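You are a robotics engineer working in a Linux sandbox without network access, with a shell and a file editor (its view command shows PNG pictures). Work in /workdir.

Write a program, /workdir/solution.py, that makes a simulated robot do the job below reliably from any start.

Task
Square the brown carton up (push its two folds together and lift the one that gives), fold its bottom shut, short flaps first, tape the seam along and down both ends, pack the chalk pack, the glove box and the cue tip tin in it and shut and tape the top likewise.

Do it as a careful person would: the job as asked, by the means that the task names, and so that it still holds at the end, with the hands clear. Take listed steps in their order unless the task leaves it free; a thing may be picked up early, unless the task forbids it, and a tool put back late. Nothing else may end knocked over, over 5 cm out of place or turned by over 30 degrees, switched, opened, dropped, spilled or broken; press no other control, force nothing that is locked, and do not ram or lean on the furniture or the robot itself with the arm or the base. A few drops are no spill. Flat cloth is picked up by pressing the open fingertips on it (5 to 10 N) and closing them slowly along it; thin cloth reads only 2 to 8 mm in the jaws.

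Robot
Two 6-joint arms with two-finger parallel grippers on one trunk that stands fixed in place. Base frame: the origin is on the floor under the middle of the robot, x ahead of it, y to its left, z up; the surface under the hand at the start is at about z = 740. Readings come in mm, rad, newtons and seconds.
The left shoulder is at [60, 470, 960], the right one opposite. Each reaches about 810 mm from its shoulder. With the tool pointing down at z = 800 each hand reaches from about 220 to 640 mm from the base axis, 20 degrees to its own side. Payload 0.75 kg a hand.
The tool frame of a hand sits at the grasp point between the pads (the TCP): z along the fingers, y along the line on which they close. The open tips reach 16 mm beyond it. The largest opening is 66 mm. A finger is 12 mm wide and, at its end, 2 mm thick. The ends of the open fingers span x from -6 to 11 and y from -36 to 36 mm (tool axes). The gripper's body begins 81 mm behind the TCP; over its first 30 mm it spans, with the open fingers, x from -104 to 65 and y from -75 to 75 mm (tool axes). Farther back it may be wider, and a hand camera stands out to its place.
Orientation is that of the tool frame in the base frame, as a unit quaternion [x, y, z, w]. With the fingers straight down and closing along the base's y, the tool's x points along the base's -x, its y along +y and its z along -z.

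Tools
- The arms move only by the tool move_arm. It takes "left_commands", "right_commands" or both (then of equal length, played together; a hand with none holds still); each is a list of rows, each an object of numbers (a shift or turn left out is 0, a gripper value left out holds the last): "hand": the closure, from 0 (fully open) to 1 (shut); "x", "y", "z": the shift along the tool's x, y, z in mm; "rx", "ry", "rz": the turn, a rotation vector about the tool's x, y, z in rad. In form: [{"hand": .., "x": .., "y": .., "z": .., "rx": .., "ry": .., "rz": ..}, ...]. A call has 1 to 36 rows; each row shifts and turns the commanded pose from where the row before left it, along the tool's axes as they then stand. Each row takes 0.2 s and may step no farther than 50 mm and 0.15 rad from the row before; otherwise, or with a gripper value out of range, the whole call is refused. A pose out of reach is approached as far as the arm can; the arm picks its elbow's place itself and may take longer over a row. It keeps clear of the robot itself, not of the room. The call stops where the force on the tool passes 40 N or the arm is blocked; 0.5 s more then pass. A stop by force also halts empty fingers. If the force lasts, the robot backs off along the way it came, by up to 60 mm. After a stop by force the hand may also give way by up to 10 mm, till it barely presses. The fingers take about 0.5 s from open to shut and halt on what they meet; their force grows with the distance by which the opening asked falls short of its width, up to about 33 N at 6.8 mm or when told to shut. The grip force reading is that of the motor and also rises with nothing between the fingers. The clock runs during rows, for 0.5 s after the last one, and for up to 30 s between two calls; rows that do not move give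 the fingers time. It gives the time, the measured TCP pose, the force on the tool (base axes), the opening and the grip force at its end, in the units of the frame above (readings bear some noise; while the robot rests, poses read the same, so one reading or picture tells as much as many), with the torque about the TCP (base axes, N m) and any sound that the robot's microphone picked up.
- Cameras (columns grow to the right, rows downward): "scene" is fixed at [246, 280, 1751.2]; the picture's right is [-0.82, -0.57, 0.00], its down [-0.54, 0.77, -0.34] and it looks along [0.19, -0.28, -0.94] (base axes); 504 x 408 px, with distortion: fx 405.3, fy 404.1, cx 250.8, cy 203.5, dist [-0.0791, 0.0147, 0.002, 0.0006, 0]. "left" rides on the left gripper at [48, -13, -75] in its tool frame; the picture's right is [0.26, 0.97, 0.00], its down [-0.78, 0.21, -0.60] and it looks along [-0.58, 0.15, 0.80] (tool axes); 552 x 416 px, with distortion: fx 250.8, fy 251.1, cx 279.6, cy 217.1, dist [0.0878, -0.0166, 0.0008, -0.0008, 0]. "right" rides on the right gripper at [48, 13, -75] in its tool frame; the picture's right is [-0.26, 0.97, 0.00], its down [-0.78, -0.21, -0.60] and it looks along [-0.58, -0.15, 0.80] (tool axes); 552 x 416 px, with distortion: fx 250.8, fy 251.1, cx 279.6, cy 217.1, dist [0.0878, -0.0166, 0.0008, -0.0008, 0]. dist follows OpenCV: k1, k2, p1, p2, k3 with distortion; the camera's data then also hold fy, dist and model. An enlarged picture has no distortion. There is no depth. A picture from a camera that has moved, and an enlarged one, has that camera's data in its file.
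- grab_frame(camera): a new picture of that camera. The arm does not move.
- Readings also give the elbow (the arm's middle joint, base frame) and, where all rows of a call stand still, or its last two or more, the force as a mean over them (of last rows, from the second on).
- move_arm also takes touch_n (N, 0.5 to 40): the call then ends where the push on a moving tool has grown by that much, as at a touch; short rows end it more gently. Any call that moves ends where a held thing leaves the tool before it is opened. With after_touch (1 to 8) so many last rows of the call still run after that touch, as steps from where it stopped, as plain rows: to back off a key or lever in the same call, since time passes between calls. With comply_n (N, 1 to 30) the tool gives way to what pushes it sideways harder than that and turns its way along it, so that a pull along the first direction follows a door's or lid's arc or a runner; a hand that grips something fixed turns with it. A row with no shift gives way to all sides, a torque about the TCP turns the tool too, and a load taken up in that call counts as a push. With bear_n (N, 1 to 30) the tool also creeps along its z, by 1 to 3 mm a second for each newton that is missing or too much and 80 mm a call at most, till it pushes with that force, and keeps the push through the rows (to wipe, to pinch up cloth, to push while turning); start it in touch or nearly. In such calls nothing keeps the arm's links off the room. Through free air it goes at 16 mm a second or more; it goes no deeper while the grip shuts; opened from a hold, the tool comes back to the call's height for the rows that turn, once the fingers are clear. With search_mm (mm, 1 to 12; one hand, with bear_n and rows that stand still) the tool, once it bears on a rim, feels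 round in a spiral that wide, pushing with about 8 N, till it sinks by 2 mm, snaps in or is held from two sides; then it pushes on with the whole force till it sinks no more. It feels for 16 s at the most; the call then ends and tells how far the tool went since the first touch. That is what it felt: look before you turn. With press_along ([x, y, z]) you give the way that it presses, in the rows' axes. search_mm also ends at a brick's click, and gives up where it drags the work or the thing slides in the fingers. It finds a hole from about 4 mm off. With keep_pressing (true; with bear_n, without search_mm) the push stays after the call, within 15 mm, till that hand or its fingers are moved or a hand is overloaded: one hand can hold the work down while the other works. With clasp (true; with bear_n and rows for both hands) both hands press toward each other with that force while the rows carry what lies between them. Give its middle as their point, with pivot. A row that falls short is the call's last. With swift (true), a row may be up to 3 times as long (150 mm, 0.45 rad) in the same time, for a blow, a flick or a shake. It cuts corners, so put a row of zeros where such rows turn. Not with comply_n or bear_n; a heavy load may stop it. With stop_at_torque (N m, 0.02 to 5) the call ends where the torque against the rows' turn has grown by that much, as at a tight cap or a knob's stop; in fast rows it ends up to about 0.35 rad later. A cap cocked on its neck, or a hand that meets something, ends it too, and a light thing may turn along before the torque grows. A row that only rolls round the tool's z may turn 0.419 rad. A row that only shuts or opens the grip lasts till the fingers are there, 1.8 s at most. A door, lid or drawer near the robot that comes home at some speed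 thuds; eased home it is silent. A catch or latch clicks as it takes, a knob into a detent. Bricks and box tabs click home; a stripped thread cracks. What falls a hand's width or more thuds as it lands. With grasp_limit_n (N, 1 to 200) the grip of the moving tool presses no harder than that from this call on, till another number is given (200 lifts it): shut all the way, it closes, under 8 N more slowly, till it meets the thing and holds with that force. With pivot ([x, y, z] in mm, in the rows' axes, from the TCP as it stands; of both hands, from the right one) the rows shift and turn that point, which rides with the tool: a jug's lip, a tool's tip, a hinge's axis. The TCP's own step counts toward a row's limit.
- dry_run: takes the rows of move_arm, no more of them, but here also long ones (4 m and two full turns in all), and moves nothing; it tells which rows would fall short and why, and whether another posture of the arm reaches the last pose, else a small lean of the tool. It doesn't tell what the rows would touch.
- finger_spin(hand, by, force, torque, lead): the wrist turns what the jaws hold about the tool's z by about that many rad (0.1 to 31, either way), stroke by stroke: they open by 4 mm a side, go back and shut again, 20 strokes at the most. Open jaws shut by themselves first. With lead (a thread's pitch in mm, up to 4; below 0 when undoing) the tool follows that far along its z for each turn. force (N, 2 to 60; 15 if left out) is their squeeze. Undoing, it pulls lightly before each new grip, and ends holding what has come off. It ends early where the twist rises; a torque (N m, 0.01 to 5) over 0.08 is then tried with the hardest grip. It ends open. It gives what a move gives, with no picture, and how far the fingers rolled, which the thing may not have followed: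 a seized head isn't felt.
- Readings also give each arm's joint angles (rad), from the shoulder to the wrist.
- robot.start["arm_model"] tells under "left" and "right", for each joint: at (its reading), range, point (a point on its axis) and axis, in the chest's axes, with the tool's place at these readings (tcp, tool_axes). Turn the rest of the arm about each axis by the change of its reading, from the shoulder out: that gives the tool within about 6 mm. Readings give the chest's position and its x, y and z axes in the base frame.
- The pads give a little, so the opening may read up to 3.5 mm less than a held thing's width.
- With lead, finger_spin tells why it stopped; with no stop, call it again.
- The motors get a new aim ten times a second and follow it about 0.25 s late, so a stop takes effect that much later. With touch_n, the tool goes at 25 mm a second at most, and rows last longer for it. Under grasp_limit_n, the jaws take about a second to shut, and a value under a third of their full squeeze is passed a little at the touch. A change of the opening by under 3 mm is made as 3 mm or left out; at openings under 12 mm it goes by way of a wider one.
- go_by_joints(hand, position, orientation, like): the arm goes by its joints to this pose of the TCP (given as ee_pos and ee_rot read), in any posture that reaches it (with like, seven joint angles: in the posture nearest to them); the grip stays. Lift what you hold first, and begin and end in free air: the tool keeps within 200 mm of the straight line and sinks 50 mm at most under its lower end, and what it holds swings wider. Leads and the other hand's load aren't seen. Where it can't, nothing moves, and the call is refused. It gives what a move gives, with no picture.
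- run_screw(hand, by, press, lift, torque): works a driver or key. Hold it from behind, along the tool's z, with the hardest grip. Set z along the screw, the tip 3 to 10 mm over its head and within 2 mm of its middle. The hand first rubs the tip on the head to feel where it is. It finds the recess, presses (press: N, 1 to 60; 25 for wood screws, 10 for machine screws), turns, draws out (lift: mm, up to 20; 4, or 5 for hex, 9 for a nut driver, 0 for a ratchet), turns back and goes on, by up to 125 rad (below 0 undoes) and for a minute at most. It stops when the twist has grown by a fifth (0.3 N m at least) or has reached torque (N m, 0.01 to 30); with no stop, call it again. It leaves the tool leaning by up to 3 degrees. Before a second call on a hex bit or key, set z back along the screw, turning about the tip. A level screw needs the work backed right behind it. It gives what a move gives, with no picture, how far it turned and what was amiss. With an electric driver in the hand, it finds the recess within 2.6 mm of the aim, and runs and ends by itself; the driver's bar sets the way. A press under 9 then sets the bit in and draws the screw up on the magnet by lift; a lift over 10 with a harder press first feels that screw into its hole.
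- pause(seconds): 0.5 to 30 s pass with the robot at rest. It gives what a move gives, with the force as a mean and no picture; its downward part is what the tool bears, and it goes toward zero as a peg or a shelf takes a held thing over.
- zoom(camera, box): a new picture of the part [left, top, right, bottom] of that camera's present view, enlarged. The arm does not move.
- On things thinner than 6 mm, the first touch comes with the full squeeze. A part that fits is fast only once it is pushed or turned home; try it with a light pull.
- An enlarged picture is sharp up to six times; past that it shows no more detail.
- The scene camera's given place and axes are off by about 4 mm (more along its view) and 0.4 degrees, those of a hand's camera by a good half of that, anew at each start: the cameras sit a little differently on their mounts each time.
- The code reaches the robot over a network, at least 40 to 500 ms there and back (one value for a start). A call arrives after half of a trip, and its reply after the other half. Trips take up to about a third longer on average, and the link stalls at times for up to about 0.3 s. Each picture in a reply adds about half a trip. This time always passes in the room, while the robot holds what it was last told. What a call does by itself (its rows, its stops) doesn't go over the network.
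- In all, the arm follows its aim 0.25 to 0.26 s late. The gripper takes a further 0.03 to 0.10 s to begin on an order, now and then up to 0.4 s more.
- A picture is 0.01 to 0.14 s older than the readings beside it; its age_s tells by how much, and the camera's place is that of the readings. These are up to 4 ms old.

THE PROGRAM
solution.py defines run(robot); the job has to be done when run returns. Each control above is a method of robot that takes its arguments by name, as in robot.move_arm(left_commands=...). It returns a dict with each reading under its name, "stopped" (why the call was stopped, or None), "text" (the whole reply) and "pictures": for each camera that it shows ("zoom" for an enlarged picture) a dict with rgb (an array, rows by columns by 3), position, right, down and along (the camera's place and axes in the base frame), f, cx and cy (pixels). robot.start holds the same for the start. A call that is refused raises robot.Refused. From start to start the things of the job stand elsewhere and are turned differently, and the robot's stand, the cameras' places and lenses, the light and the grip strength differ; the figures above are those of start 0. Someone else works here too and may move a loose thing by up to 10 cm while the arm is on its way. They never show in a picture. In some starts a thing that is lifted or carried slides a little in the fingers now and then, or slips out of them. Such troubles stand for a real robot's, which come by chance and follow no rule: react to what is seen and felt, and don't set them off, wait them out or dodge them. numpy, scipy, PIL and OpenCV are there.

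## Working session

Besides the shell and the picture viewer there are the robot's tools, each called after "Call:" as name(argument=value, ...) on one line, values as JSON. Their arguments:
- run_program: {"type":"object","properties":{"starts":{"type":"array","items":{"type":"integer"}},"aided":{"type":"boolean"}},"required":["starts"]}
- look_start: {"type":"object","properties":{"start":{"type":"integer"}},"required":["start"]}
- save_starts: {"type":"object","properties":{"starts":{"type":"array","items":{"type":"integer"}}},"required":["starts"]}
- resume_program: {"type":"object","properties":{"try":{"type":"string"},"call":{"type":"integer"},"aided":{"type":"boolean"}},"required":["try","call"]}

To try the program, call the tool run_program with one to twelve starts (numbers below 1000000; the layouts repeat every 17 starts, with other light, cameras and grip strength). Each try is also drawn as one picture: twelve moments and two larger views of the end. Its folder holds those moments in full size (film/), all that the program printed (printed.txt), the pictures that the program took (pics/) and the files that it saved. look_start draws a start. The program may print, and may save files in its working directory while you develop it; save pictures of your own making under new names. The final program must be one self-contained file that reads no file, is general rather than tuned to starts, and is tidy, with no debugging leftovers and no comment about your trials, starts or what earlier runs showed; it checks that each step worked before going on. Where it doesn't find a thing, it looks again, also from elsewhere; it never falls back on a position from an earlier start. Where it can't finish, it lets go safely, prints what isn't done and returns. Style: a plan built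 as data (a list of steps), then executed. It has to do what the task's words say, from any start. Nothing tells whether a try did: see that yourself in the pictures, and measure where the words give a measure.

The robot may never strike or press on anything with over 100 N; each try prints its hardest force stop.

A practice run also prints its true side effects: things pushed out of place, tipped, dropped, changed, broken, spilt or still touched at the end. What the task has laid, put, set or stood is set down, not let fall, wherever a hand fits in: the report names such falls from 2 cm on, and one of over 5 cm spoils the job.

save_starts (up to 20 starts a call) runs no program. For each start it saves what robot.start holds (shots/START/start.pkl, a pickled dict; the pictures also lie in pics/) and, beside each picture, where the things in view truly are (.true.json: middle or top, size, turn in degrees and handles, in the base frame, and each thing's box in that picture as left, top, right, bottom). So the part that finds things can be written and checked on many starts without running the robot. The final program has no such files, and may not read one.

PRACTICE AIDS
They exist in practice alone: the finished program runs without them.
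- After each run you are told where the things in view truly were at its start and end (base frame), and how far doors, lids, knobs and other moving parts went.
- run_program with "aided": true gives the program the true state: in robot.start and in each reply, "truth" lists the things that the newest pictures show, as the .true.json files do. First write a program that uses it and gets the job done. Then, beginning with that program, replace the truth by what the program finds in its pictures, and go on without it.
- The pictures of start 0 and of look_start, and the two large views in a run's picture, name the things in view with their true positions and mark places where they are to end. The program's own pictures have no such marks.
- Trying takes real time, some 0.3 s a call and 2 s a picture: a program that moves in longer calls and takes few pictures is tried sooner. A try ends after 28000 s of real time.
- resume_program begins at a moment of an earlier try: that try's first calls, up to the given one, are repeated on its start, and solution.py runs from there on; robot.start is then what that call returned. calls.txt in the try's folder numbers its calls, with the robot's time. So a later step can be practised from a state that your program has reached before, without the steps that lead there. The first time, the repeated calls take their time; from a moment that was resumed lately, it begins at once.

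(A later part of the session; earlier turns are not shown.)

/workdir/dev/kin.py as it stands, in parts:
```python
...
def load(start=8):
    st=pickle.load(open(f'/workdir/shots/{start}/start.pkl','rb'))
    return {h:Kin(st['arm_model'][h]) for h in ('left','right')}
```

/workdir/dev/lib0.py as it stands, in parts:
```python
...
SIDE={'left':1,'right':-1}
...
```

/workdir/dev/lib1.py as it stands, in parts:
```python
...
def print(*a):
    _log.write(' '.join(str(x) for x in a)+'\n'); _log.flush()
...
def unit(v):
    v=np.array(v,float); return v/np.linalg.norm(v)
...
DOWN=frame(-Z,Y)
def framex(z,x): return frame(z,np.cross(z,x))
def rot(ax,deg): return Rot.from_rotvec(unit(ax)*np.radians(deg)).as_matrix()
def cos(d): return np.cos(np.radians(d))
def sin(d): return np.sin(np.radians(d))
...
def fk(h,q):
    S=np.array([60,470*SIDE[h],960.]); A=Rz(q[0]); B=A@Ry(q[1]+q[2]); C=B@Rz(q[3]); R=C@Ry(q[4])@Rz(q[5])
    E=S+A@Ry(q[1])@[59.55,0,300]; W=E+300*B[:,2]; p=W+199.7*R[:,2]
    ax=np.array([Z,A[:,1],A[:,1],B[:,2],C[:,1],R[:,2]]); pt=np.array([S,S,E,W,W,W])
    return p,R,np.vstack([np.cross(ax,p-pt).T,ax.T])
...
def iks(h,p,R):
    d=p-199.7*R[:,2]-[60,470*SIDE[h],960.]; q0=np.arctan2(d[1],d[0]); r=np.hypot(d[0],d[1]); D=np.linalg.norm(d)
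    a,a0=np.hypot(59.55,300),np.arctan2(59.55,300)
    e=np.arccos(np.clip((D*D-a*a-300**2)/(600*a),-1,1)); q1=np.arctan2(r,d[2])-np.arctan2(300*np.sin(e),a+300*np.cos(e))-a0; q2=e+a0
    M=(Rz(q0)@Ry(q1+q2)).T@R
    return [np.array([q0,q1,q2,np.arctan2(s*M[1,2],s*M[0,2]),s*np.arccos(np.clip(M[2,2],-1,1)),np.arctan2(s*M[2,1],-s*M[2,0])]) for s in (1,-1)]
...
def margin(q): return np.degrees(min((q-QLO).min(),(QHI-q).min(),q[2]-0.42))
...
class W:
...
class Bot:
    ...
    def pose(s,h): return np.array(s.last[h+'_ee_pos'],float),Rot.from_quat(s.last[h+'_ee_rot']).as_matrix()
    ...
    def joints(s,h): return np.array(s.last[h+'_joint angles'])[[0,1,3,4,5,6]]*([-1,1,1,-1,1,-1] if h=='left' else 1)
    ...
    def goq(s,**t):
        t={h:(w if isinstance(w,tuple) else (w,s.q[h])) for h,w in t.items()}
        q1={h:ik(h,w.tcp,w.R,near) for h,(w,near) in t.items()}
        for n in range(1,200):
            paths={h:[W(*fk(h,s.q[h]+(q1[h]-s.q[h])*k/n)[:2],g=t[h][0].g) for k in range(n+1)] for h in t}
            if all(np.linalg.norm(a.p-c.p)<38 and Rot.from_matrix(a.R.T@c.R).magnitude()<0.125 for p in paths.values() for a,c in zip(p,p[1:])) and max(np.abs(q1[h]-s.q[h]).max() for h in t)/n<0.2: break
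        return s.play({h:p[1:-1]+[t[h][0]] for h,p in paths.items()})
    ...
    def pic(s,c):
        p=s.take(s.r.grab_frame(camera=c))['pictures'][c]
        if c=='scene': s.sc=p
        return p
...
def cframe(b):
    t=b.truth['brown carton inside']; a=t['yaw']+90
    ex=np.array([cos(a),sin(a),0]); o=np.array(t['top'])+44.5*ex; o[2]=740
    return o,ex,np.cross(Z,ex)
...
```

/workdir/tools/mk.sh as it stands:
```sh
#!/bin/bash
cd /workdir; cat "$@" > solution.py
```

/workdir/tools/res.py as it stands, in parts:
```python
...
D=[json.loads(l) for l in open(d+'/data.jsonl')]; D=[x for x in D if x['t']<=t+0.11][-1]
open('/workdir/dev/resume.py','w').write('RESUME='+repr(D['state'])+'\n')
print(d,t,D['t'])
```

View /tmp/m1.png

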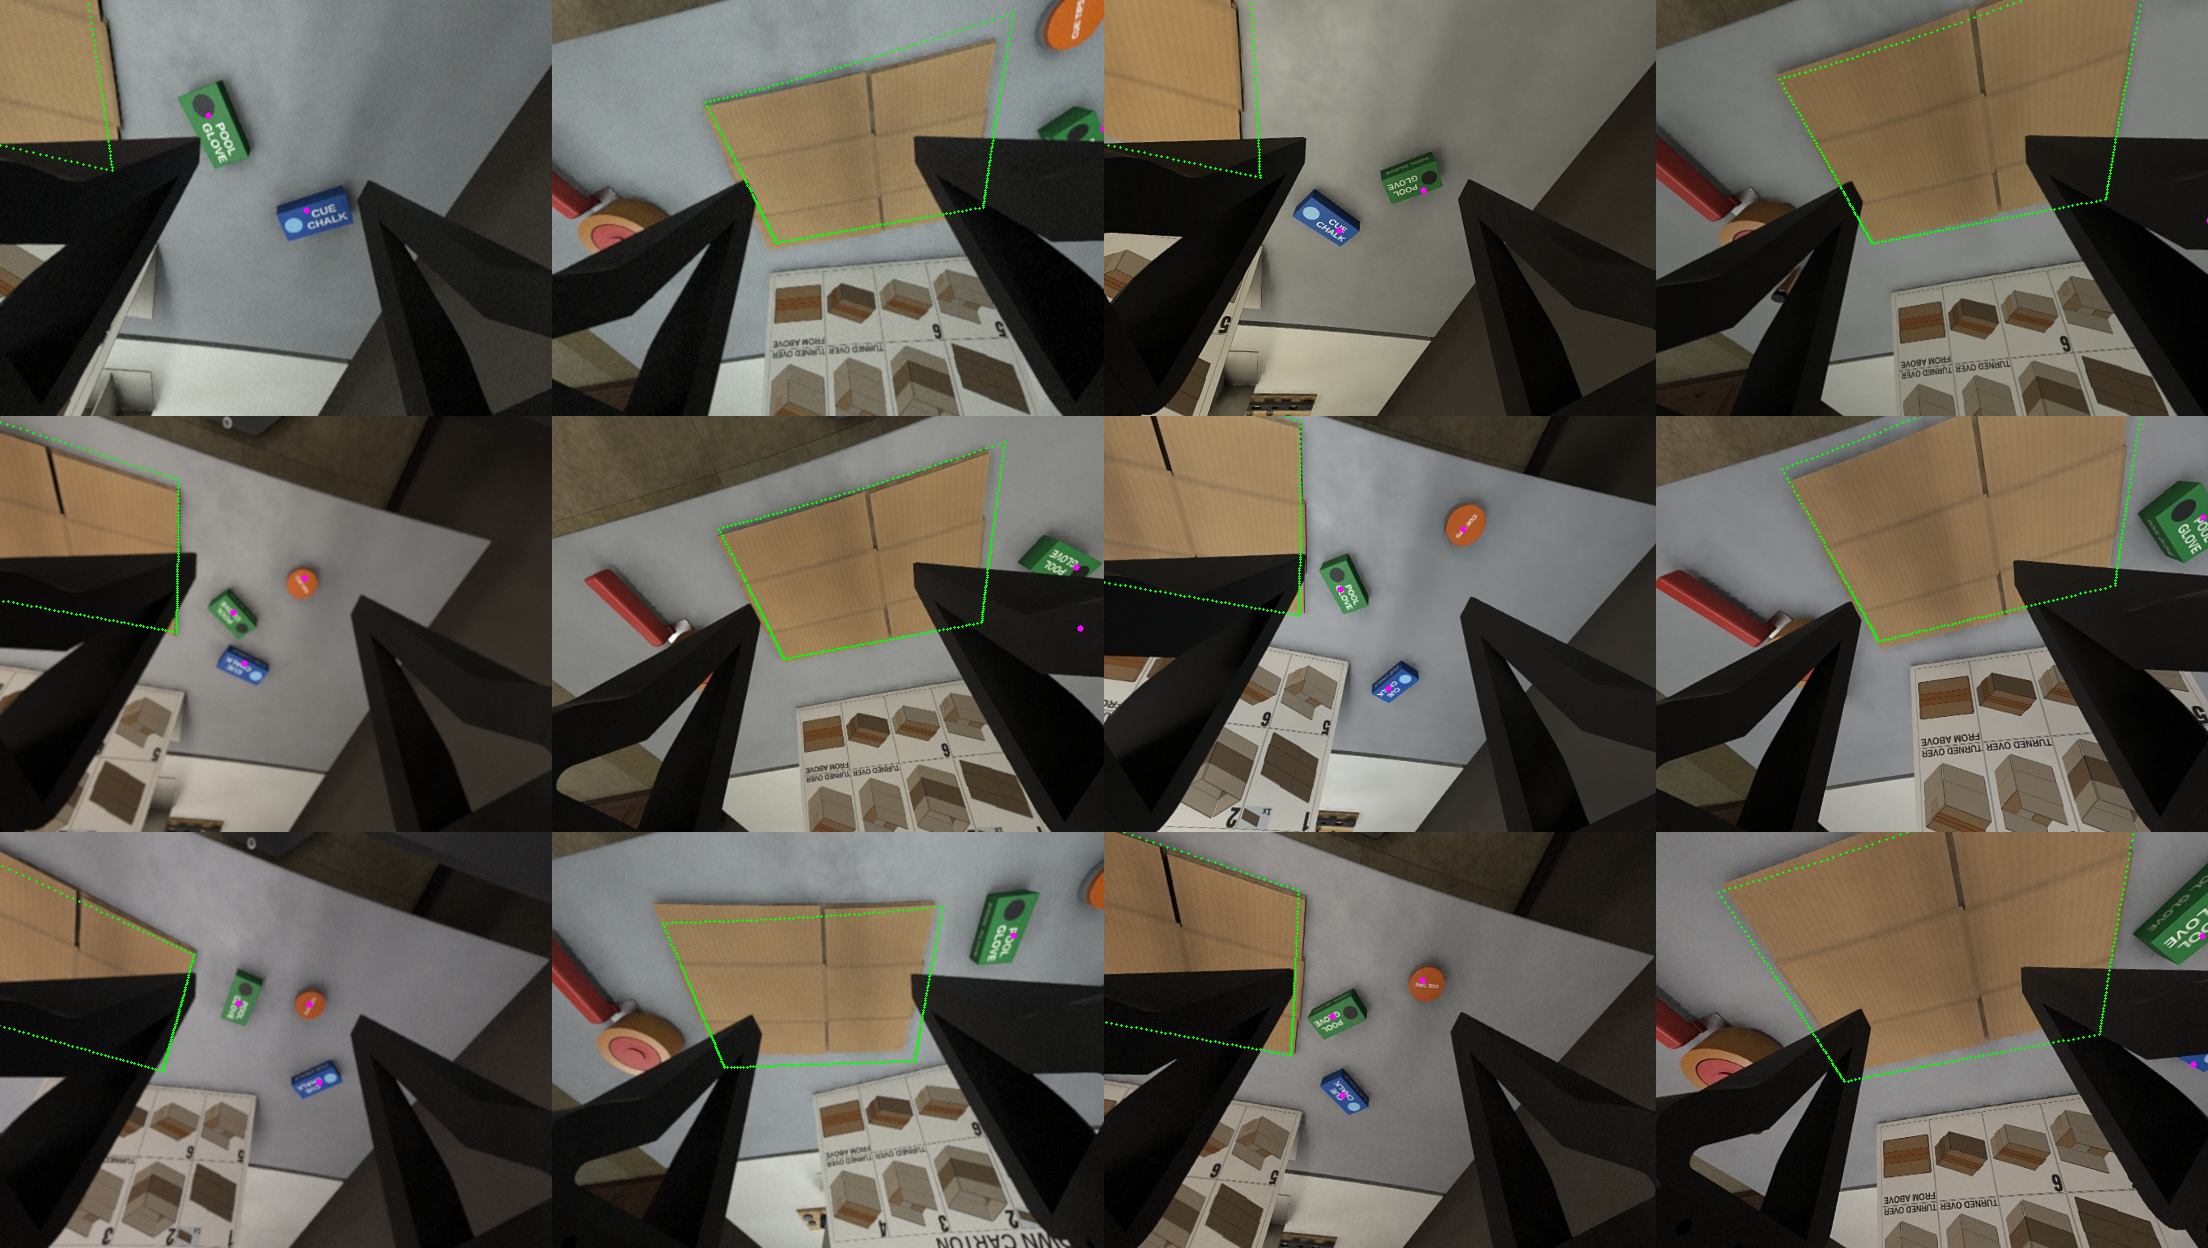

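```bash
cd /workdir && python3 - <<'EOF'
import pickle,json
s=pickle.load(open('shots/0/start.pkl','rb'))
print([k for k in s]); print({k:v for k,v in s['pictures']['left'].items() if k!='rgb'})
import numpy as np
from scipy.spatial.transform import Rotation as Rot
np.set_printoptions(precision=3,suppress=True,linewidth=200)
for n in (0,1,2,3):
  s=pickle.load(open(f'shots/{n}/start.pkl','rb'))
  for h in ('left','right'):
    p=s['pictures'][h]; R=Rot.from_quat(s[h+'_ee_rot']).as_matrix()
    print(n,h,R.T@(np.array(p['position'])-s[h+'_ee_pos']),R.T@p['right'],R.T@p['along'],p['f'],p['cx'],p['cy'],p['rgb'].shape)
  print(s['chest position'],s['chest axes'][0])
for n in range(17):
  p=pickle.load(open(f'shots/{n}/start.pkl','rb'))['pictures']['scene']; print(n,np.round(p['position']),np.round(p['along'],2),p['f'],p['rgb'].shape)
EOF
```

```text
['stopped', 'text', 'clock', 'left_ee_pos', 'left_ee_rot', 'left_ft_force', 'left_ft_torque', 'left_opening', 'left_grasp_force', 'left_joint angles', 'left_elbow', 'right_ee_pos', 'right_ee_rot', 'right_ft_force', 'right_ft_torque', 'right_opening', 'right_grasp_force', 'right_joint angles', 'right_elbow', 'chest position', 'chest axes', 'pictures', 'arm_model']
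{'position': array([ 388.2,  242.9, 1052.9]), 'right': array([-0.2533,  0.9673,  0.0119]), 'down': array([0.7855, 0.1986, 0.5861]), 'along': array([ 0.5645,  0.1577, -0.8102]), 'f': 250.8, 'cx': 279.6, 'cy': 217.1, 'fy': 251.1, 'dist': array([ 0.0878, -0.0166,  0.0008, -0.0008,  0.    ]), 'model': 'radial', 'age_s': 0.037}
0 left [ 47.13  -11.542 -74.834] [ 0.255  0.967 -0.002] [-0.579  0.154  0.801] 250.8 279.6 217.1 (416, 552, 3)
0 right [ 47.996  12.84  -74.777] [-0.255  0.967 -0.001] [-0.578 -0.151  0.802] 250.8 279.6 217.1 (416, 552, 3)
[-0.1, 0.0, 960.0] [1.0, 0.0004, 0.0]
1 left [ 47.481 -11.39  -74.991] [ 0.255  0.967 -0.002] [-0.576  0.154  0.803] 250.8 279.6 217.1 (416, 552, 3)
1 right [ 47.772  12.681 -75.091] [-0.257  0.966 -0.002] [-0.576 -0.151  0.803] 250.8 279.6 217.1 (416, 552, 3)
[0.0, -0.0, 959.9] [1.0, 0.0004, 0.0]
2 left [ 46.599 -13.681 -74.941] [ 0.257  0.966 -0.   ] [-0.576  0.153  0.803] 250.8 279.6 217.1 (416, 552, 3)
2 right [ 47.347  12.772 -75.141] [-0.257  0.966  0.001] [-0.575 -0.154  0.804] 250.8 279.6 217.1 (416, 552, 3)
[0.1, -0.0, 960.0] [1.0, 0.0, 0.0]
3 left [ 48.531 -13.339 -75.132] [ 0.255  0.967 -0.001] [-0.577  0.153  0.802] 250.8 279.6 217.1 (416, 552, 3)
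3 right [ 47.678  12.377 -75.145] [-0.257  0.966 -0.002] [-0.576 -0.152  0.803] 250.8 279.6 217.1 (416, 552, 3)
[-0.0, 0.1, 960.2] [1.0, 0.0, 0.0]
0 [ 246.  280. 1751.] [ 0.19 -0.28 -0.94] 405.3 (408, 504, 3)
1 [ 137.   21. 1804.] [ 0.27  0.   -0.96] 437.5 (408, 504, 3)
2 [  -9. -677. 1244.] [ 0.51  0.72 -0.47] 490.5 (408, 504, 3)
3 [  88.  314. 2061.] [ 0.27 -0.3  -0.92] 499.7 (408, 504, 3)
4 [ 187.  130. 1737.] [ 0.26 -0.18 -0.95] 415.1 (408, 504, 3)
5 [  84. -803. 1038.] [ 0.42  0.88 -0.24] 499.7 (408, 504, 3)
6 [ 256.   92. 1752.] [ 0.27 -0.16 -0.95] 433.8 (408, 504, 3)
7 [ 400. -675. 1518.] [ 0.03  0.66 -0.75] 437.5 (408, 504, 3)
8 [  73. -770. 1084.] [ 0.48  0.84 -0.26] 429.0 (408, 504, 3)
9 [ 250.  161. 1728.] [ 0.17 -0.19 -0.97] 399.1 (408, 504, 3)
10 [  90. -187. 1790.] [ 0.28  0.06 -0.96] 431.5 (408, 504, 3)
11 [ 108. -784. 1077.] [ 0.38  0.89 -0.26] 453.4 (408, 504, 3)
12 [  17.  235. 2048.] [ 0.32 -0.19 -0.93] 499.7 (408, 504, 3)
13 [ 286. -276. 1724.] [ 0.24  0.22 -0.94] 492.4 (408, 504, 3)
14 [ 111. -804. 1118.] [ 0.32  0.89 -0.33] 478.1 (408, 504, 3)
15 [ 315.  -50. 1758.] [ 0.14 -0.   -0.99] 409.9 (408, 504, 3)
16 [  145. -1150.  1388.] [ 0.27  0.86 -0.44] 499.7 (408, 504, 3)
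```

```bash
cd /workdir && cat > dev/e20.py <<'EOF'
CAM={h:(np.array([47.5,-12.7*s,-75]),np.array([[.256*s,.967,0],[-.776,.206*s,-.597],[-.577,.153*s,.802]]).T) for h,s in SIDE.items()}
def safe(h,q):
    p,R,_=fk(h,q)
    pts=p+np.array([[0,36,16],[0,-36,16],[-104,0,-85],[-104,0,-130],[65,0,-81],[0,75,-85],[0,-75,-85],[0,0,-200]])@R.T
    return margin(q)>6 and pts[:,2].min()>800 and (pts[:,0]-np.maximum(0,pts[:,2]-740)*0.25).max()<615 and ((pts[:,0]>220)|(pts[:,2]>890)).all() and (pts[:,1]*SIDE[h]).min()>-190
def views(h,o,n,q0,rng):
    Q=[]
    while len(Q)<n:
        el=rng.uniform(35,90); az=rng.uniform(0,360); d=np.array([cos(el)*cos(az),cos(el)*sin(az),sin(el)])
        C=o+d*rng.uniform(250,400); Rc=framex(-d,unit(rng.normal(size=3)))@rot(X,-rng.uniform(8,22))
        R=Rc@CAM[h][1].T; p=C-R@CAM[h][0]; q=iks(h,p,R)[0]
        if safe(h,q) and np.linalg.norm(fk(h,q)[0]-p)<1 and abs(q[3])<2.4 and q[4]>0.25: Q.append(q)
    out=[]; q=q0
    while Q:
        Q.sort(key=lambda v:np.abs((v-q)*[2,2,2,1,1,.6]).max()); v=Q.pop(0)
        if all(safe(h,q+(v-q)*t) for t in np.linspace(0.1,1,10)): out.append(v); q=v
    return out
def run(robot):
    b=Bot(robot); b.pic('scene'); o,ex,ey=cframe(b); o=o-75*ey; rng=np.random.default_rng(int(o[0]*10)); out=[]
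    park={h:W([300,480*s,1020],DOWN,g=0) for h,s in SIDE.items()}
    for h in SIDE:
        b.goq(**{k:(park[k],np.radians([0,0,90,0,90,0])) for k in SIDE}); out.append(('scene',b.pic('scene'),None,None))
        for q in views(h,o,36,b.q[h],rng):
            b.goq(**{h:(W(*fk(h,q)[:2]),q)}); p=b.pic(h); out.append((h,p,b.joints(h),b.pose(h),np.array(b.q[h]),np.array(b.lag[h])))
    pickle.dump((out,b.truth),open('cal.pkl','wb')); print(len(out))
EOF
tools/mk.sh dev/lib1.py dev/e20.py
```

```text
(no output)
```

Call:
run_program(starts=[0,12,5], aided=true)

```text
start 0: the program ran to its end; ended at 214 s after 148 calls; force stops 0; side effects: none; picture: runs/031_start0/film.png
truly, at the start (base frame, mm): brown carton middle [453.0, -30.0, 742.0], turned -91.0 degrees; chalk pack middle [568.0, 332.0, 753.0], turned 122.0 degrees; brown carton inside top [408.0, -29.0, 818.0], turned -91.0 degrees; glove box middle [475.0, 191.0, 756.0], turned 31.0 degrees; cue tip tin middle [331.0, 147.0, 752.0], turned -173.0 degrees; brown carton back bottom flap middle [361.0, -178.0, 751.0], turned to 0.0 degrees (shut 90.0, open 0.0); brown carton front bottom flap middle [364.0, -28.0, 742.0], turned to 0.0 degrees (shut 90.0, open 0.0); brown carton left bottom flap middle [369.0, 7.0, 748.0], turned to 0.0 degrees (shut 90.0, open 0.0); brown carton back wall middle [450.0, -180.0, 751.0], turned to 178.0 degrees (shut 90.0, open 0.0); brown carton left wall middle [454.0, 5.0, 748.0], turned to 2.0 degrees (shut 90.0, open 0.0); brown carton back top flap middle [539.0, -182.0, 751.0], turned to 0.0 degrees (shut 90.0, open 0.0); brown carton left top flap middle [539.0, 3.0, 748.0], turned to 0.0 degrees (shut 90.0, open 0.0); brown carton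 front top flap middle [542.0, -32.0, 742.0], turned to 0.0 degrees (shut 90.0, open 0.0)
truly, at the end (base frame, mm): brown carton middle [453.0, -30.0, 742.0], turned -91.0 degrees; chalk pack middle [568.0, 332.0, 753.0], turned 122.0 degrees; brown carton inside top [408.0, -29.0, 818.0], turned -91.0 degrees; glove box middle [475.0, 191.0, 756.0], turned 31.0 degrees; cue tip tin middle [331.0, 147.0, 752.0], turned -173.0 degrees; brown carton front bottom flap middle [364.0, -28.0, 742.0], turned to 0.0 degrees (shut 90.0, open 0.0); brown carton back bottom flap middle [361.0, -178.0, 751.0], turned to 0.0 degrees (shut 90.0, open 0.0); brown carton left bottom flap middle [369.0, 7.0, 748.0], turned to 0.0 degrees (shut 90.0, open 0.0); brown carton right bottom flap middle [364.0, -213.0, 744.0], turned to -0.0 degrees (shut 90.0, open 0.0); brown carton left wall middle [454.0, 5.0, 748.0], turned to 2.0 degrees (shut 90.0, open 0.0); brown carton back wall middle [450.0, -180.0, 751.0], turned to 178.0 degrees (shut 90.0, open 0.0); brown carton front top flap middle [542.0, -32.0, 742.0], turned to 0.0 degrees (shut 90.0, open 0.0); brown carton left top flap middle [539.0, 3.0, 748.0], turned to 0.0 degrees (shut 90.0, open 0.0); brown carton back top flap middle [539.0, -182.0, 751.0], turned to 0.0 degrees (shut 90.0, open 0.0)
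truly, parts that move: brown carton back bottom flap turns from 90 (shut) to 0 (open) degrees: 0 at the start, 0 to 0 on the way, 0 at the end; brown carton front bottom flap turns from 90 (shut) to 0 (open) degrees: 0 at the start, 0 to 0 on the way, 0 at the end; brown carton left bottom flap turns from 90 (shut) to 0 (open) degrees: 0 at the start, 0 to 0 on the way, 0 at the end; brown carton back wall turns from 90 (shut) to 0 (open) degrees: 178 at the start, 178 to 178 on the way, 178 at the end; brown carton left wall turns from 90 (shut) to 0 (open) degrees: 2 at the start, 2 to 2 on the way, 2 at the end; brown carton back top flap turns from 90 (shut) to 0 (open) degrees: 0 at the start, 0 to 0 on the way, 0 at the end; brown carton left top flap turns from 90 (shut) to 0 (open) degrees: 0 at the start, 0 to 0 on the way, 0 at the end; brown carton front top flap turns from 90 (shut) to 0 (open) degrees: 0 at the start, 0 to 0 on the way, 0 at the end

start 12: the program ran to its end; ended at 189 s after 147 calls; force stops 0; side effects: none; picture: runs/031_start12/film.png
truly, at the start (base frame, mm): chalk pack middle [553.0, 269.0, 753.0], turned -41.0 degrees; brown carton inside top [422.0, -120.0, 818.0], turned -101.0 degrees; glove box middle [413.0, 80.0, 756.0], turned -8.0 degrees; cue tip tin middle [390.0, 193.0, 752.0], turned -8.0 degrees; brown carton left bottom flap middle [389.0, -78.0, 748.0], turned to 0.0 degrees (shut 90.0, open 0.0); brown carton front bottom flap middle [378.0, -112.0, 742.0], turned to 0.0 degrees (shut 90.0, open 0.0); brown carton back bottom flap middle [349.0, -259.0, 751.0], turned to 0.0 degrees (shut 90.0, open 0.0); brown carton left wall middle [472.0, -95.0, 748.0], turned to 2.0 degrees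 (shut 90.0, open 0.0); brown carton back wall middle [436.0, -276.0, 751.0], turned to 178.0 degrees (shut 90.0, open 0.0); brown carton left top flap middle [555.0, -111.0, 748.0], turned to 0.0 degrees (shut 90.0, open 0.0); brown carton front top flap middle [552.0, -147.0, 742.0], turned to 0.0 degrees (shut 90.0, open 0.0); brown carton back top flap middle [523.0, -294.0, 751.0], turned to 0.0 degrees (shut 90.0, open 0.0)
truly, at the end (base frame, mm): brown carton middle [465.0, -129.0, 742.0], turned -101.0 degrees; chalk pack middle [553.0, 269.0, 753.0], turned -41.0 degrees; brown carton inside top [422.0, -120.0, 818.0], turned -101.0 degrees; glove box middle [413.0, 80.0, 756.0], turned -8.0 degrees; cue tip tin middle [390.0, 193.0, 752.0], turned -8.0 degrees; brown carton left bottom flap middle [389.0, -78.0, 748.0], turned to 0.0 degrees (shut 90.0, open 0.0); brown carton front bottom flap middle [378.0, -112.0, 742.0], turned to 0.0 degrees (shut 90.0, open 0.0); brown carton left wall middle [472.0, -95.0, 748.0], turned to 2.0 degrees (shut 90.0, open 0.0); brown carton back bottom flap middle [349.0, -259.0, 751.0], turned to 0.0 degrees (shut 90.0, open 0.0); brown carton back wall middle [436.0, -276.0, 751.0], turned to 178.0 degrees (shut 90.0, open 0.0); brown carton left top flap middle [555.0, -111.0, 748.0], turned to 0.0 degrees (shut 90.0, open 0.0); brown carton front top flap middle [552.0, -147.0, 742.0], turned to 0.0 degrees (shut 90.0, open 0.0); brown carton back top flap middle [523.0, -294.0, 751.0], turned to 0.0 degrees (shut 90.0, open 0.0); leaflet middle [766.0, -36.0, 873.0], turned -83.0 degrees; red tape gun middle [445.0, -510.0, 769.0], turned -3.0 degrees
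truly, parts that move: brown carton left bottom flap turns from 90 (shut) to 0 (open) degrees: 0 at the start, 0 to 0 on the way, 0 at the end; brown carton front bottom flap turns from 90 (shut) to 0 (open) degrees: 0 at the start, 0 to 0 on the way, 0 at the end; brown carton back bottom flap turns from 90 (shut) to 0 (open) degrees: 0 at the start, 0 to 0 on the way, 0 at the end; brown carton left wall turns from 90 (shut) to 0 (open) degrees: 2 at the start, 2 to 2 on the way, 2 at the end; brown carton back wall turns from 90 (shut) to 0 (open) degrees: 178 at the start, 178 to 178 on the way, 178 at the end; brown carton left top flap turns from 90 (shut) to 0 (open) degrees: 0 at the start, 0 to 0 on the way, 0 at the end; brown carton front top flap turns from 90 (shut) to 0 (open) degrees: 0 at the start, 0 to 0 on the way, 0 at the end; brown carton back top flap turns from 90 (shut) to 0 (open) degrees: 0 at the start, 0 to 0 on the way, 0 at the end

start 5: the program ran to its end; ended at 232 s after 149 calls; force stops 0; side effects: none; picture: runs/031_start5/film.png
truly, at the start (base frame, mm): brown carton middle [424.0, -86.0, 742.0], turned -88.0 degrees; chalk pack middle [672.0, 221.0, 753.0], turned -28.0 degrees; brown carton inside top [380.0, -88.0, 818.0], turned -88.0 degrees; glove box middle [469.0, 90.0, 756.0], turned 34.0 degrees; cue tip tin middle [347.0, 236.0, 752.0], turned -24.0 degrees; brown carton back bottom flap middle [342.0, -240.0, 751.0], turned to 0.0 degrees (shut 90.0, open 0.0); brown carton back wall middle [431.0, -236.0, 751.0], turned to 178.0 degrees (shut 90.0, open 0.0); brown carton right bottom flap middle [347.0, -275.0, 744.0], turned to -0.0 degrees (shut 90.0, open 0.0); brown carton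 right wall middle [432.0, -271.0, 744.0], turned to 2.0 degrees (shut 90.0, open 0.0); brown carton front bottom flap middle [335.0, -90.0, 742.0], turned to 0.0 degrees (shut 90.0, open 0.0); brown carton left bottom flap middle [338.0, -55.0, 748.0], turned to 0.0 degrees (shut 90.0, open 0.0); brown carton left wall middle [423.0, -51.0, 748.0], turned to 2.0 degrees (shut 90.0, open 0.0); brown carton back top flap middle [519.0, -232.0, 751.0], turned to 0.0 degrees (shut 90.0, open 0.0); brown carton right top flap middle [517.0, -268.0, 744.0], turned to -0.0 degrees (shut 90.0, open 0.0); brown carton front top flap middle [513.0, -83.0, 742.0], turned to 0.0 degrees (shut 90.0, open 0.0); brown carton left top flap middle [508.0, -48.0, 748.0], turned to 0.0 degrees (shut 90.0, open 0.0)
truly, at the end (base frame, mm): brown carton middle [424.0, -86.0, 742.0], turned -88.0 degrees; chalk pack middle [672.0, 221.0, 753.0], turned -28.0 degrees; brown carton inside top [380.0, -88.0, 818.0], turned -88.0 degrees; glove box middle [469.0, 90.0, 756.0], turned 34.0 degrees; cue tip tin middle [347.0, 236.0, 752.0], turned -24.0 degrees; brown carton front bottom flap middle [335.0, -90.0, 742.0], turned to 0.0 degrees (shut 90.0, open 0.0); brown carton left bottom flap middle [338.0, -55.0, 748.0], turned to 0.0 degrees (shut 90.0, open 0.0); brown carton back bottom flap middle [342.0, -240.0, 751.0], turned to 0.0 degrees (shut 90.0, open 0.0); brown carton right bottom flap middle [347.0, -275.0, 744.0], turned to -0.0 degrees (shut 90.0, open 0.0); brown carton left wall middle [423.0, -51.0, 748.0], turned to 2.0 degrees (shut 90.0, open 0.0); brown carton back wall middle [431.0, -236.0, 751.0], turned to 178.0 degrees (shut 90.0, open 0.0); brown carton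 right wall middle [432.0, -271.0, 744.0], turned to 2.0 degrees (shut 90.0, open 0.0); brown carton front top flap middle [513.0, -83.0, 742.0], turned to 0.0 degrees (shut 90.0, open 0.0); brown carton left top flap middle [508.0, -48.0, 748.0], turned to 0.0 degrees (shut 90.0, open 0.0); brown carton back top flap middle [519.0, -232.0, 751.0], turned to 0.0 degrees (shut 90.0, open 0.0); brown carton right top flap middle [517.0, -268.0, 744.0], turned to -0.0 degrees (shut 90.0, open 0.0)
truly, parts that move: brown carton back bottom flap turns from 90 (shut) to 0 (open) degrees: 0 at the start, 0 to 0 on the way, 0 at the end; brown carton back wall turns from 90 (shut) to 0 (open) degrees: 178 at the start, 178 to 178 on the way, 178 at the end; brown carton right bottom flap turns from 90 (shut) to 0 (open) degrees: -0 at the start, -0 to -0 on the way, -0 at the end; brown carton right wall turns from 90 (shut) to 0 (open) degrees: 2 at the start, 2 to 2 on the way, 2 at the end; brown carton front bottom flap turns from 90 (shut) to 0 (open) degrees: 0 at the start, 0 to 0 on the way, 0 at the end; brown carton left bottom flap turns from 90 (shut) to 0 (open) degrees: 0 at the start, 0 to 0 on the way, 0 at the end; brown carton left wall turns from 90 (shut) to 0 (open) degrees: 2 at the start, 2 to 2 on the way, 2 at the end; brown carton back top flap turns from 90 (shut) to 0 (open) degrees: 0 at the start, 0 to 0 on the way, 0 at the end
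```

```bash
cd /workdir; ls -la runs/03[1-3]*/cal.pkl; cat runs/03[1-3]*/log.txt
```

```text
-rw-r--r-- 1 agent agent 50212263 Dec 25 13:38 runs/031_start0/cal.pkl
-rw-r--r-- 1 agent agent 50212241 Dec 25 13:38 runs/031_start12/cal.pkl
-rw-r--r-- 1 agent agent 50901977 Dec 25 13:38 runs/031_start5/cal.pkl
73
73
74
```

```bash
cd /workdir && cat > dev/see1.py <<'EOF'
import numpy as np, cv2
from scipy.spatial.transform import Rotation as Rot
X,Y,Z=np.eye(3)
def rv(v): return Rot.from_rotvec(v).as_matrix()
def panels(skew,flaps,LF=108.,SF=72.,FL=75.5):
    c,s=np.cos(np.radians(skew)),np.sin(np.radians(skew))
    K=np.array([[-110,0,0],[110,0,0],[110-150*c,150*s,0],[-110-150*c,150*s,0]]); out=[]
    for i in range(4):
        d=K[(i+1)%4]-K[i]; L=np.linalg.norm(d); d/=L; n=np.cross(d,Z); m=K[i]+d*L/2+n*1.75; H=46.5 if i%2 else 50.75
        out.append((m,np.array([d,n,Z]),[L/2,1.75,H]))
        for e,sg in enumerate((-1,1)):
            a=np.radians(flaps[e][i]); u=sg*Z*np.cos(a)-n*np.sin(a)
            out.append((m+sg*H*Z+u*FL/2,np.array([d,np.cross(u,d),u]),[SF if i%2 else LF,1.75,FL/2]))
    return [np.array(v) for v in zip(*out)]
def place(B,R,o): return B[0]@R.T+o,B[1]@R.T,B[2]
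def hits(B,C,D):
    o=np.einsum('bij,bj->bi',B[1],C-B[0]); d=np.einsum('bij,nj->nbi',B[1],D); d=np.where(np.abs(d)<1e-9,1e-9,d)
    t0=(-B[2]-o)/d; t1=(B[2]-o)/d
    lo=np.minimum(t0,t1).max(2); hi=np.maximum(t0,t1).min(2)
    return (hi>np.maximum(lo,0)).any(1)
def edge_samples(B,step=9.):
    idx=[];loc=[];ax=[]
    for b,h in enumerate(B[2]):
        for k in range(3):
            if h[k]<5: continue
            n=max(2,int(2*h[k]/step)); t=((np.arange(n)+.5)/n*2-1)*(h[k]-3)
            for s1 in (-1,1):
                for s2 in (-1,1):
                    p=np.zeros((n,3)); p[:,k]=t; p[:,(k+1)%3]=s1*h[(k+1)%3]; p[:,(k+2)%3]=s2*h[(k+2)%3]
                    idx+=[b]*n; ax+=[k]*n; loc.append(p)
    return np.array(idx),np.vstack(loc),np.array(ax)
def points(B,idx,loc): return B[0][idx]+np.einsum('ni,nij->nj',loc,B[1][idx])
def pixels(p,D):
    x,y=D[...,0]/D[...,2],D[...,1]/D[...,2]
    if p.get('dist') is not None:
        k1,k2,p1,p2,k3=p['dist']; r2=np.minimum(x*x+y*y,3); g=1+k1*r2+k2*r2*r2+k3*r2**3
        x,y=x*g+2*p1*x*y+p2*(r2+2*x*x),y*g+p1*(r2+2*y*y)+2*p2*x*y
    return p['cx']+p['f']*x,p['cy']+p.get('fy',p['f'])*y
def axes(p):
    u,_,v=np.linalg.svd(np.column_stack([p['right'],p['down'],p['along']])); return u@v
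def prep(p):
    im=cv2.GaussianBlur(p['rgb'].astype(np.float32),(0,0),0.6)+2
    v=im.mean(2); lr=np.log(im[...,0]/im[...,2]); lg=np.log(im[...,1]/im[...,2])
    grey=(np.abs(lr)<0.22)&(np.abs(lg)<0.18)&(v>65)
    w=np.median(im[grey],0) if grey.sum()>2000 else np.array([130.,130,130])
    p['im']=im/w; return p
def brown(c):
    r=np.log(c[...,0]/c[...,2]); g=np.log(c[...,1]/c[...,2])
    return np.clip((r-0.25)/0.25,0,1)*np.clip((c[...,0]-0.3)/0.15,0,1)*np.clip((0.85*r-g)/0.06,0,1)*np.clip((g-0.3*r)/0.06,0,1)
def find_edges(p,C,Rc,B,S,reach):
    idx,loc,ax=S; P=points(B,idx,loc); D=P-C; D/=np.linalg.norm(D,axis=1)[:,None]
    H,Wd=p['im'].shape[:2]; Dc=D@Rc; ok=Dc[:,2]>0.5; u,v=pixels(p,np.where(ok[:,None],Dc,Z)); ok&=(u>4)&(u<Wd-5)&(v>4)&(v<H-5)
    N=np.cross(D,B[1][idx,ax]); nn=np.linalg.norm(N,axis=1); ok&=nn>0.3; k=np.nonzero(ok)[0]; D=D[k]; N=N[k]/nn[k,None]
    e=0.15/p['f']; a=hits(B,C,D+e*N); b=hits(B,C,D-e*N); N[a]*=-1; m=a!=b; k,D,N=k[m],D[m],N[m]
    m=~hits(B,C,D+5/p['f']*N)&hits(B,C,D-4/p['f']*N); k,D,N=k[m],D[m]@Rc,N[m]@Rc
    if not len(k): return k,D,N,np.zeros(0),0
    t=np.arange(-reach-4,reach+4.1,0.5); px=D[:,2]**1.5/p['f']
    u,v=pixels(p,D[:,None]+N[:,None]*(t[None]*px[:,None])[...,None])
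    c=cv2.remap(p['im'],u.astype(np.float32),v.astype(np.float32),cv2.INTER_LINEAR,borderValue=(.01,.01,.01))
    f=brown(c); g=(1-f)*np.clip((c.mean(2)-0.36)/0.12,0,1)
    cf,cg=(np.cumsum(np.pad(x,((0,0),(1,0))),1) for x in (f,g)); j=np.arange(8,len(t)-8)
    sc=(cf[:,j-1]-cf[:,j-8])*(cg[:,j+9]-cg[:,j+2])/49
    best=(sc*(1-0.25*(t[j]/reach)**2)).argmax(1); q=sc[np.arange(len(k)),best]; j0=j[best]
    ch=c[...,0]-c[...,2]; w=np.take_along_axis(ch,j0[:,None]+np.arange(-7,8),1); dw=np.maximum(w[:,:-1]-w[:,1:],0)**2+1e-9
    off=t[j0]+(dw*(np.arange(-6.5,7)*.5)).sum(1)/dw.sum(1); m=q>0.55
    return k[m],(D+N*(off*px)[:,None])[m],N[m],px[m],len(k)
def residual(C,Rc,P,M,N,px):
    D=(P-C)@Rc; D/=np.linalg.norm(D,axis=1)[:,None]
    return ((D-M)*N).sum(1)/px
def solve(f,x,scale,nprior=0,iters=3):
    for _ in range(iters):
        r=f(x); J=np.column_stack([(f(x+1e-3*e)-r)/1e-3 for e in np.eye(len(x))])
        w=1/(1+(r/scale)**2); w[len(r)-nprior:]=1
        H=J.T@(J*w[:,None]); x=x-np.linalg.solve(H+1e-9*np.eye(len(x)),J.T@(w*r))
    return x,H
EOF
cat > dev/cal1.py <<'EOF'
import sys,pickle; sys.path.insert(0,'/workdir/dev')
from see1 import *
np.set_printoptions(precision=2,suppress=True,linewidth=200)
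def flat_pose(T):
    a=np.radians(T['brown carton inside']['yaw']+90); ex=np.array([np.cos(a),np.sin(a),0]); ey=np.cross(Z,ex)
    o=np.array(T['brown carton']['centre'],float); o[2]=743.5
    return np.column_stack([ey,Z,ex]),o
def fit_cam(p,B,S):
    C0=np.array(p['position']); R0=axes(p); x=np.zeros(6)
    cam=lambda x:(C0+x[:3],rv(np.radians(x[3:]))@R0)
    for reach,sc in ((30,6),(16,3),(8,1.5),(4,.6),(3,.5)):
        k,M,N,px,n=find_edges(p,*cam(x),B,S,reach); P=points(B,S[0][k],S[1][k])
        if len(k)<20: return None
        f=lambda x:np.r_[residual(*cam(x),P,M,N,px),x/[10,10,10,3,3,3]*sc]
        x,H=solve(f,x,sc,6)
    r=f(x)[:-6]
    return x,H,r,k,M,N,px,n
if __name__=='__main__':
    out,T=pickle.load(open(sys.argv[1]+'/cal.pkl','rb')); B=place(panels(2,np.zeros((2,4))),*flat_pose(T)); S=edge_samples(B); ims=[]; res=[]
    for i,e in enumerate(out):
        p=prep(e[1]); f=fit_cam(p,B,S)
        if f is None: print(i,e[0],'none'); continue
        x,H,r,k,M,N,px,n=f; res.append((e[0],{a:b for a,b in p.items() if a not in('rgb','im')},e[2:],x,H,r,k,M,N,px))
        if i%6==1 and len(sys.argv)>2:
            print(i,e[0],x,len(k),n,np.median(np.abs(r)).round(2),np.sqrt(np.diag(np.linalg.inv(H)))*.5)
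            im=p['rgb'][...,::-1].copy(); u,v=pixels(p,M)
            for a,b,c in zip(u,v,r): cv2.circle(im,(int(round(a)),int(round(b))),2,(0,255,0) if abs(c)<.7 else (0,0,255) if c>0 else (255,0,0),-1)
            ims.append(im)
    pickle.dump((res,T),open(sys.argv[1]+'/fit.pkl','wb'))
    if ims: cv2.imwrite('/tmp/m1.png',np.vstack([np.hstack(ims[i:i+3]) for i in (0,3)]))
EOF
time python3 dev/cal1.py runs/031_start0 v
```

```text
1 left [ 6.96  6.14  4.01 -1.15  0.24 -2.83] 116 137 0.17 [1.37 1.01 0.65 0.13 0.19 0.06]
7 left [10.64  3.7   1.24  1.65  2.   -1.7 ] 96 115 0.1 [1.7  0.93 1.39 0.12 0.34 0.07]
13 left [ 8.28  4.16 -0.05  1.53  2.35 -3.23] 75 93 0.08 [1.61 1.51 0.83 0.18 0.27 0.08]
19 left [ 7.29  6.31 -3.19  0.67  1.76 -2.21] 79 102 0.14 [0.82 0.47 0.4  0.1  0.14 0.07]
25 left [11.4   7.42 -1.88  3.19  1.22  0.55] 89 119 0.15 [0.52 0.7  0.49 0.11 0.11 0.06]
31 left [12.06  7.03 -2.35  2.76  1.29 -0.02] 124 143 0.14 [0.68 0.57 0.45 0.09 0.12 0.04]
37 right [ 3.87 -7.21  1.54  1.36 -1.31  0.36] 136 165 0.18 [1.13 0.57 0.46 0.09 0.18 0.05]
43 right [ 3.22 -8.04  2.82  2.88 -1.    1.16] 108 129 0.11 [1.23 0.86 0.36 0.12 0.18 0.05]
49 right [ 3.16 -5.8   1.12  0.27  0.74  0.96] 91 115 0.09 [0.39 1.19 0.51 0.15 0.1  0.07]
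55 right [ 0.7  -7.61 -6.23 -1.99  2.2   0.29] 109 136 0.18 [0.55 1.34 0.62 0.13 0.11 0.12]
61 right [-5.3  -8.47 -1.72  2.14  0.52  1.93] 68 89 0.09 [1.87 2.53 0.4  0.34 0.26 0.15]
67 right [ 2.45 -9.23  2.97  3.07  0.53  2.3 ] 80 103 0.14 [1.26 0.9  0.14 0.12 0.2  0.06]
real	0m4.995s
user	0m4.356s
sys	0m0.417s
```

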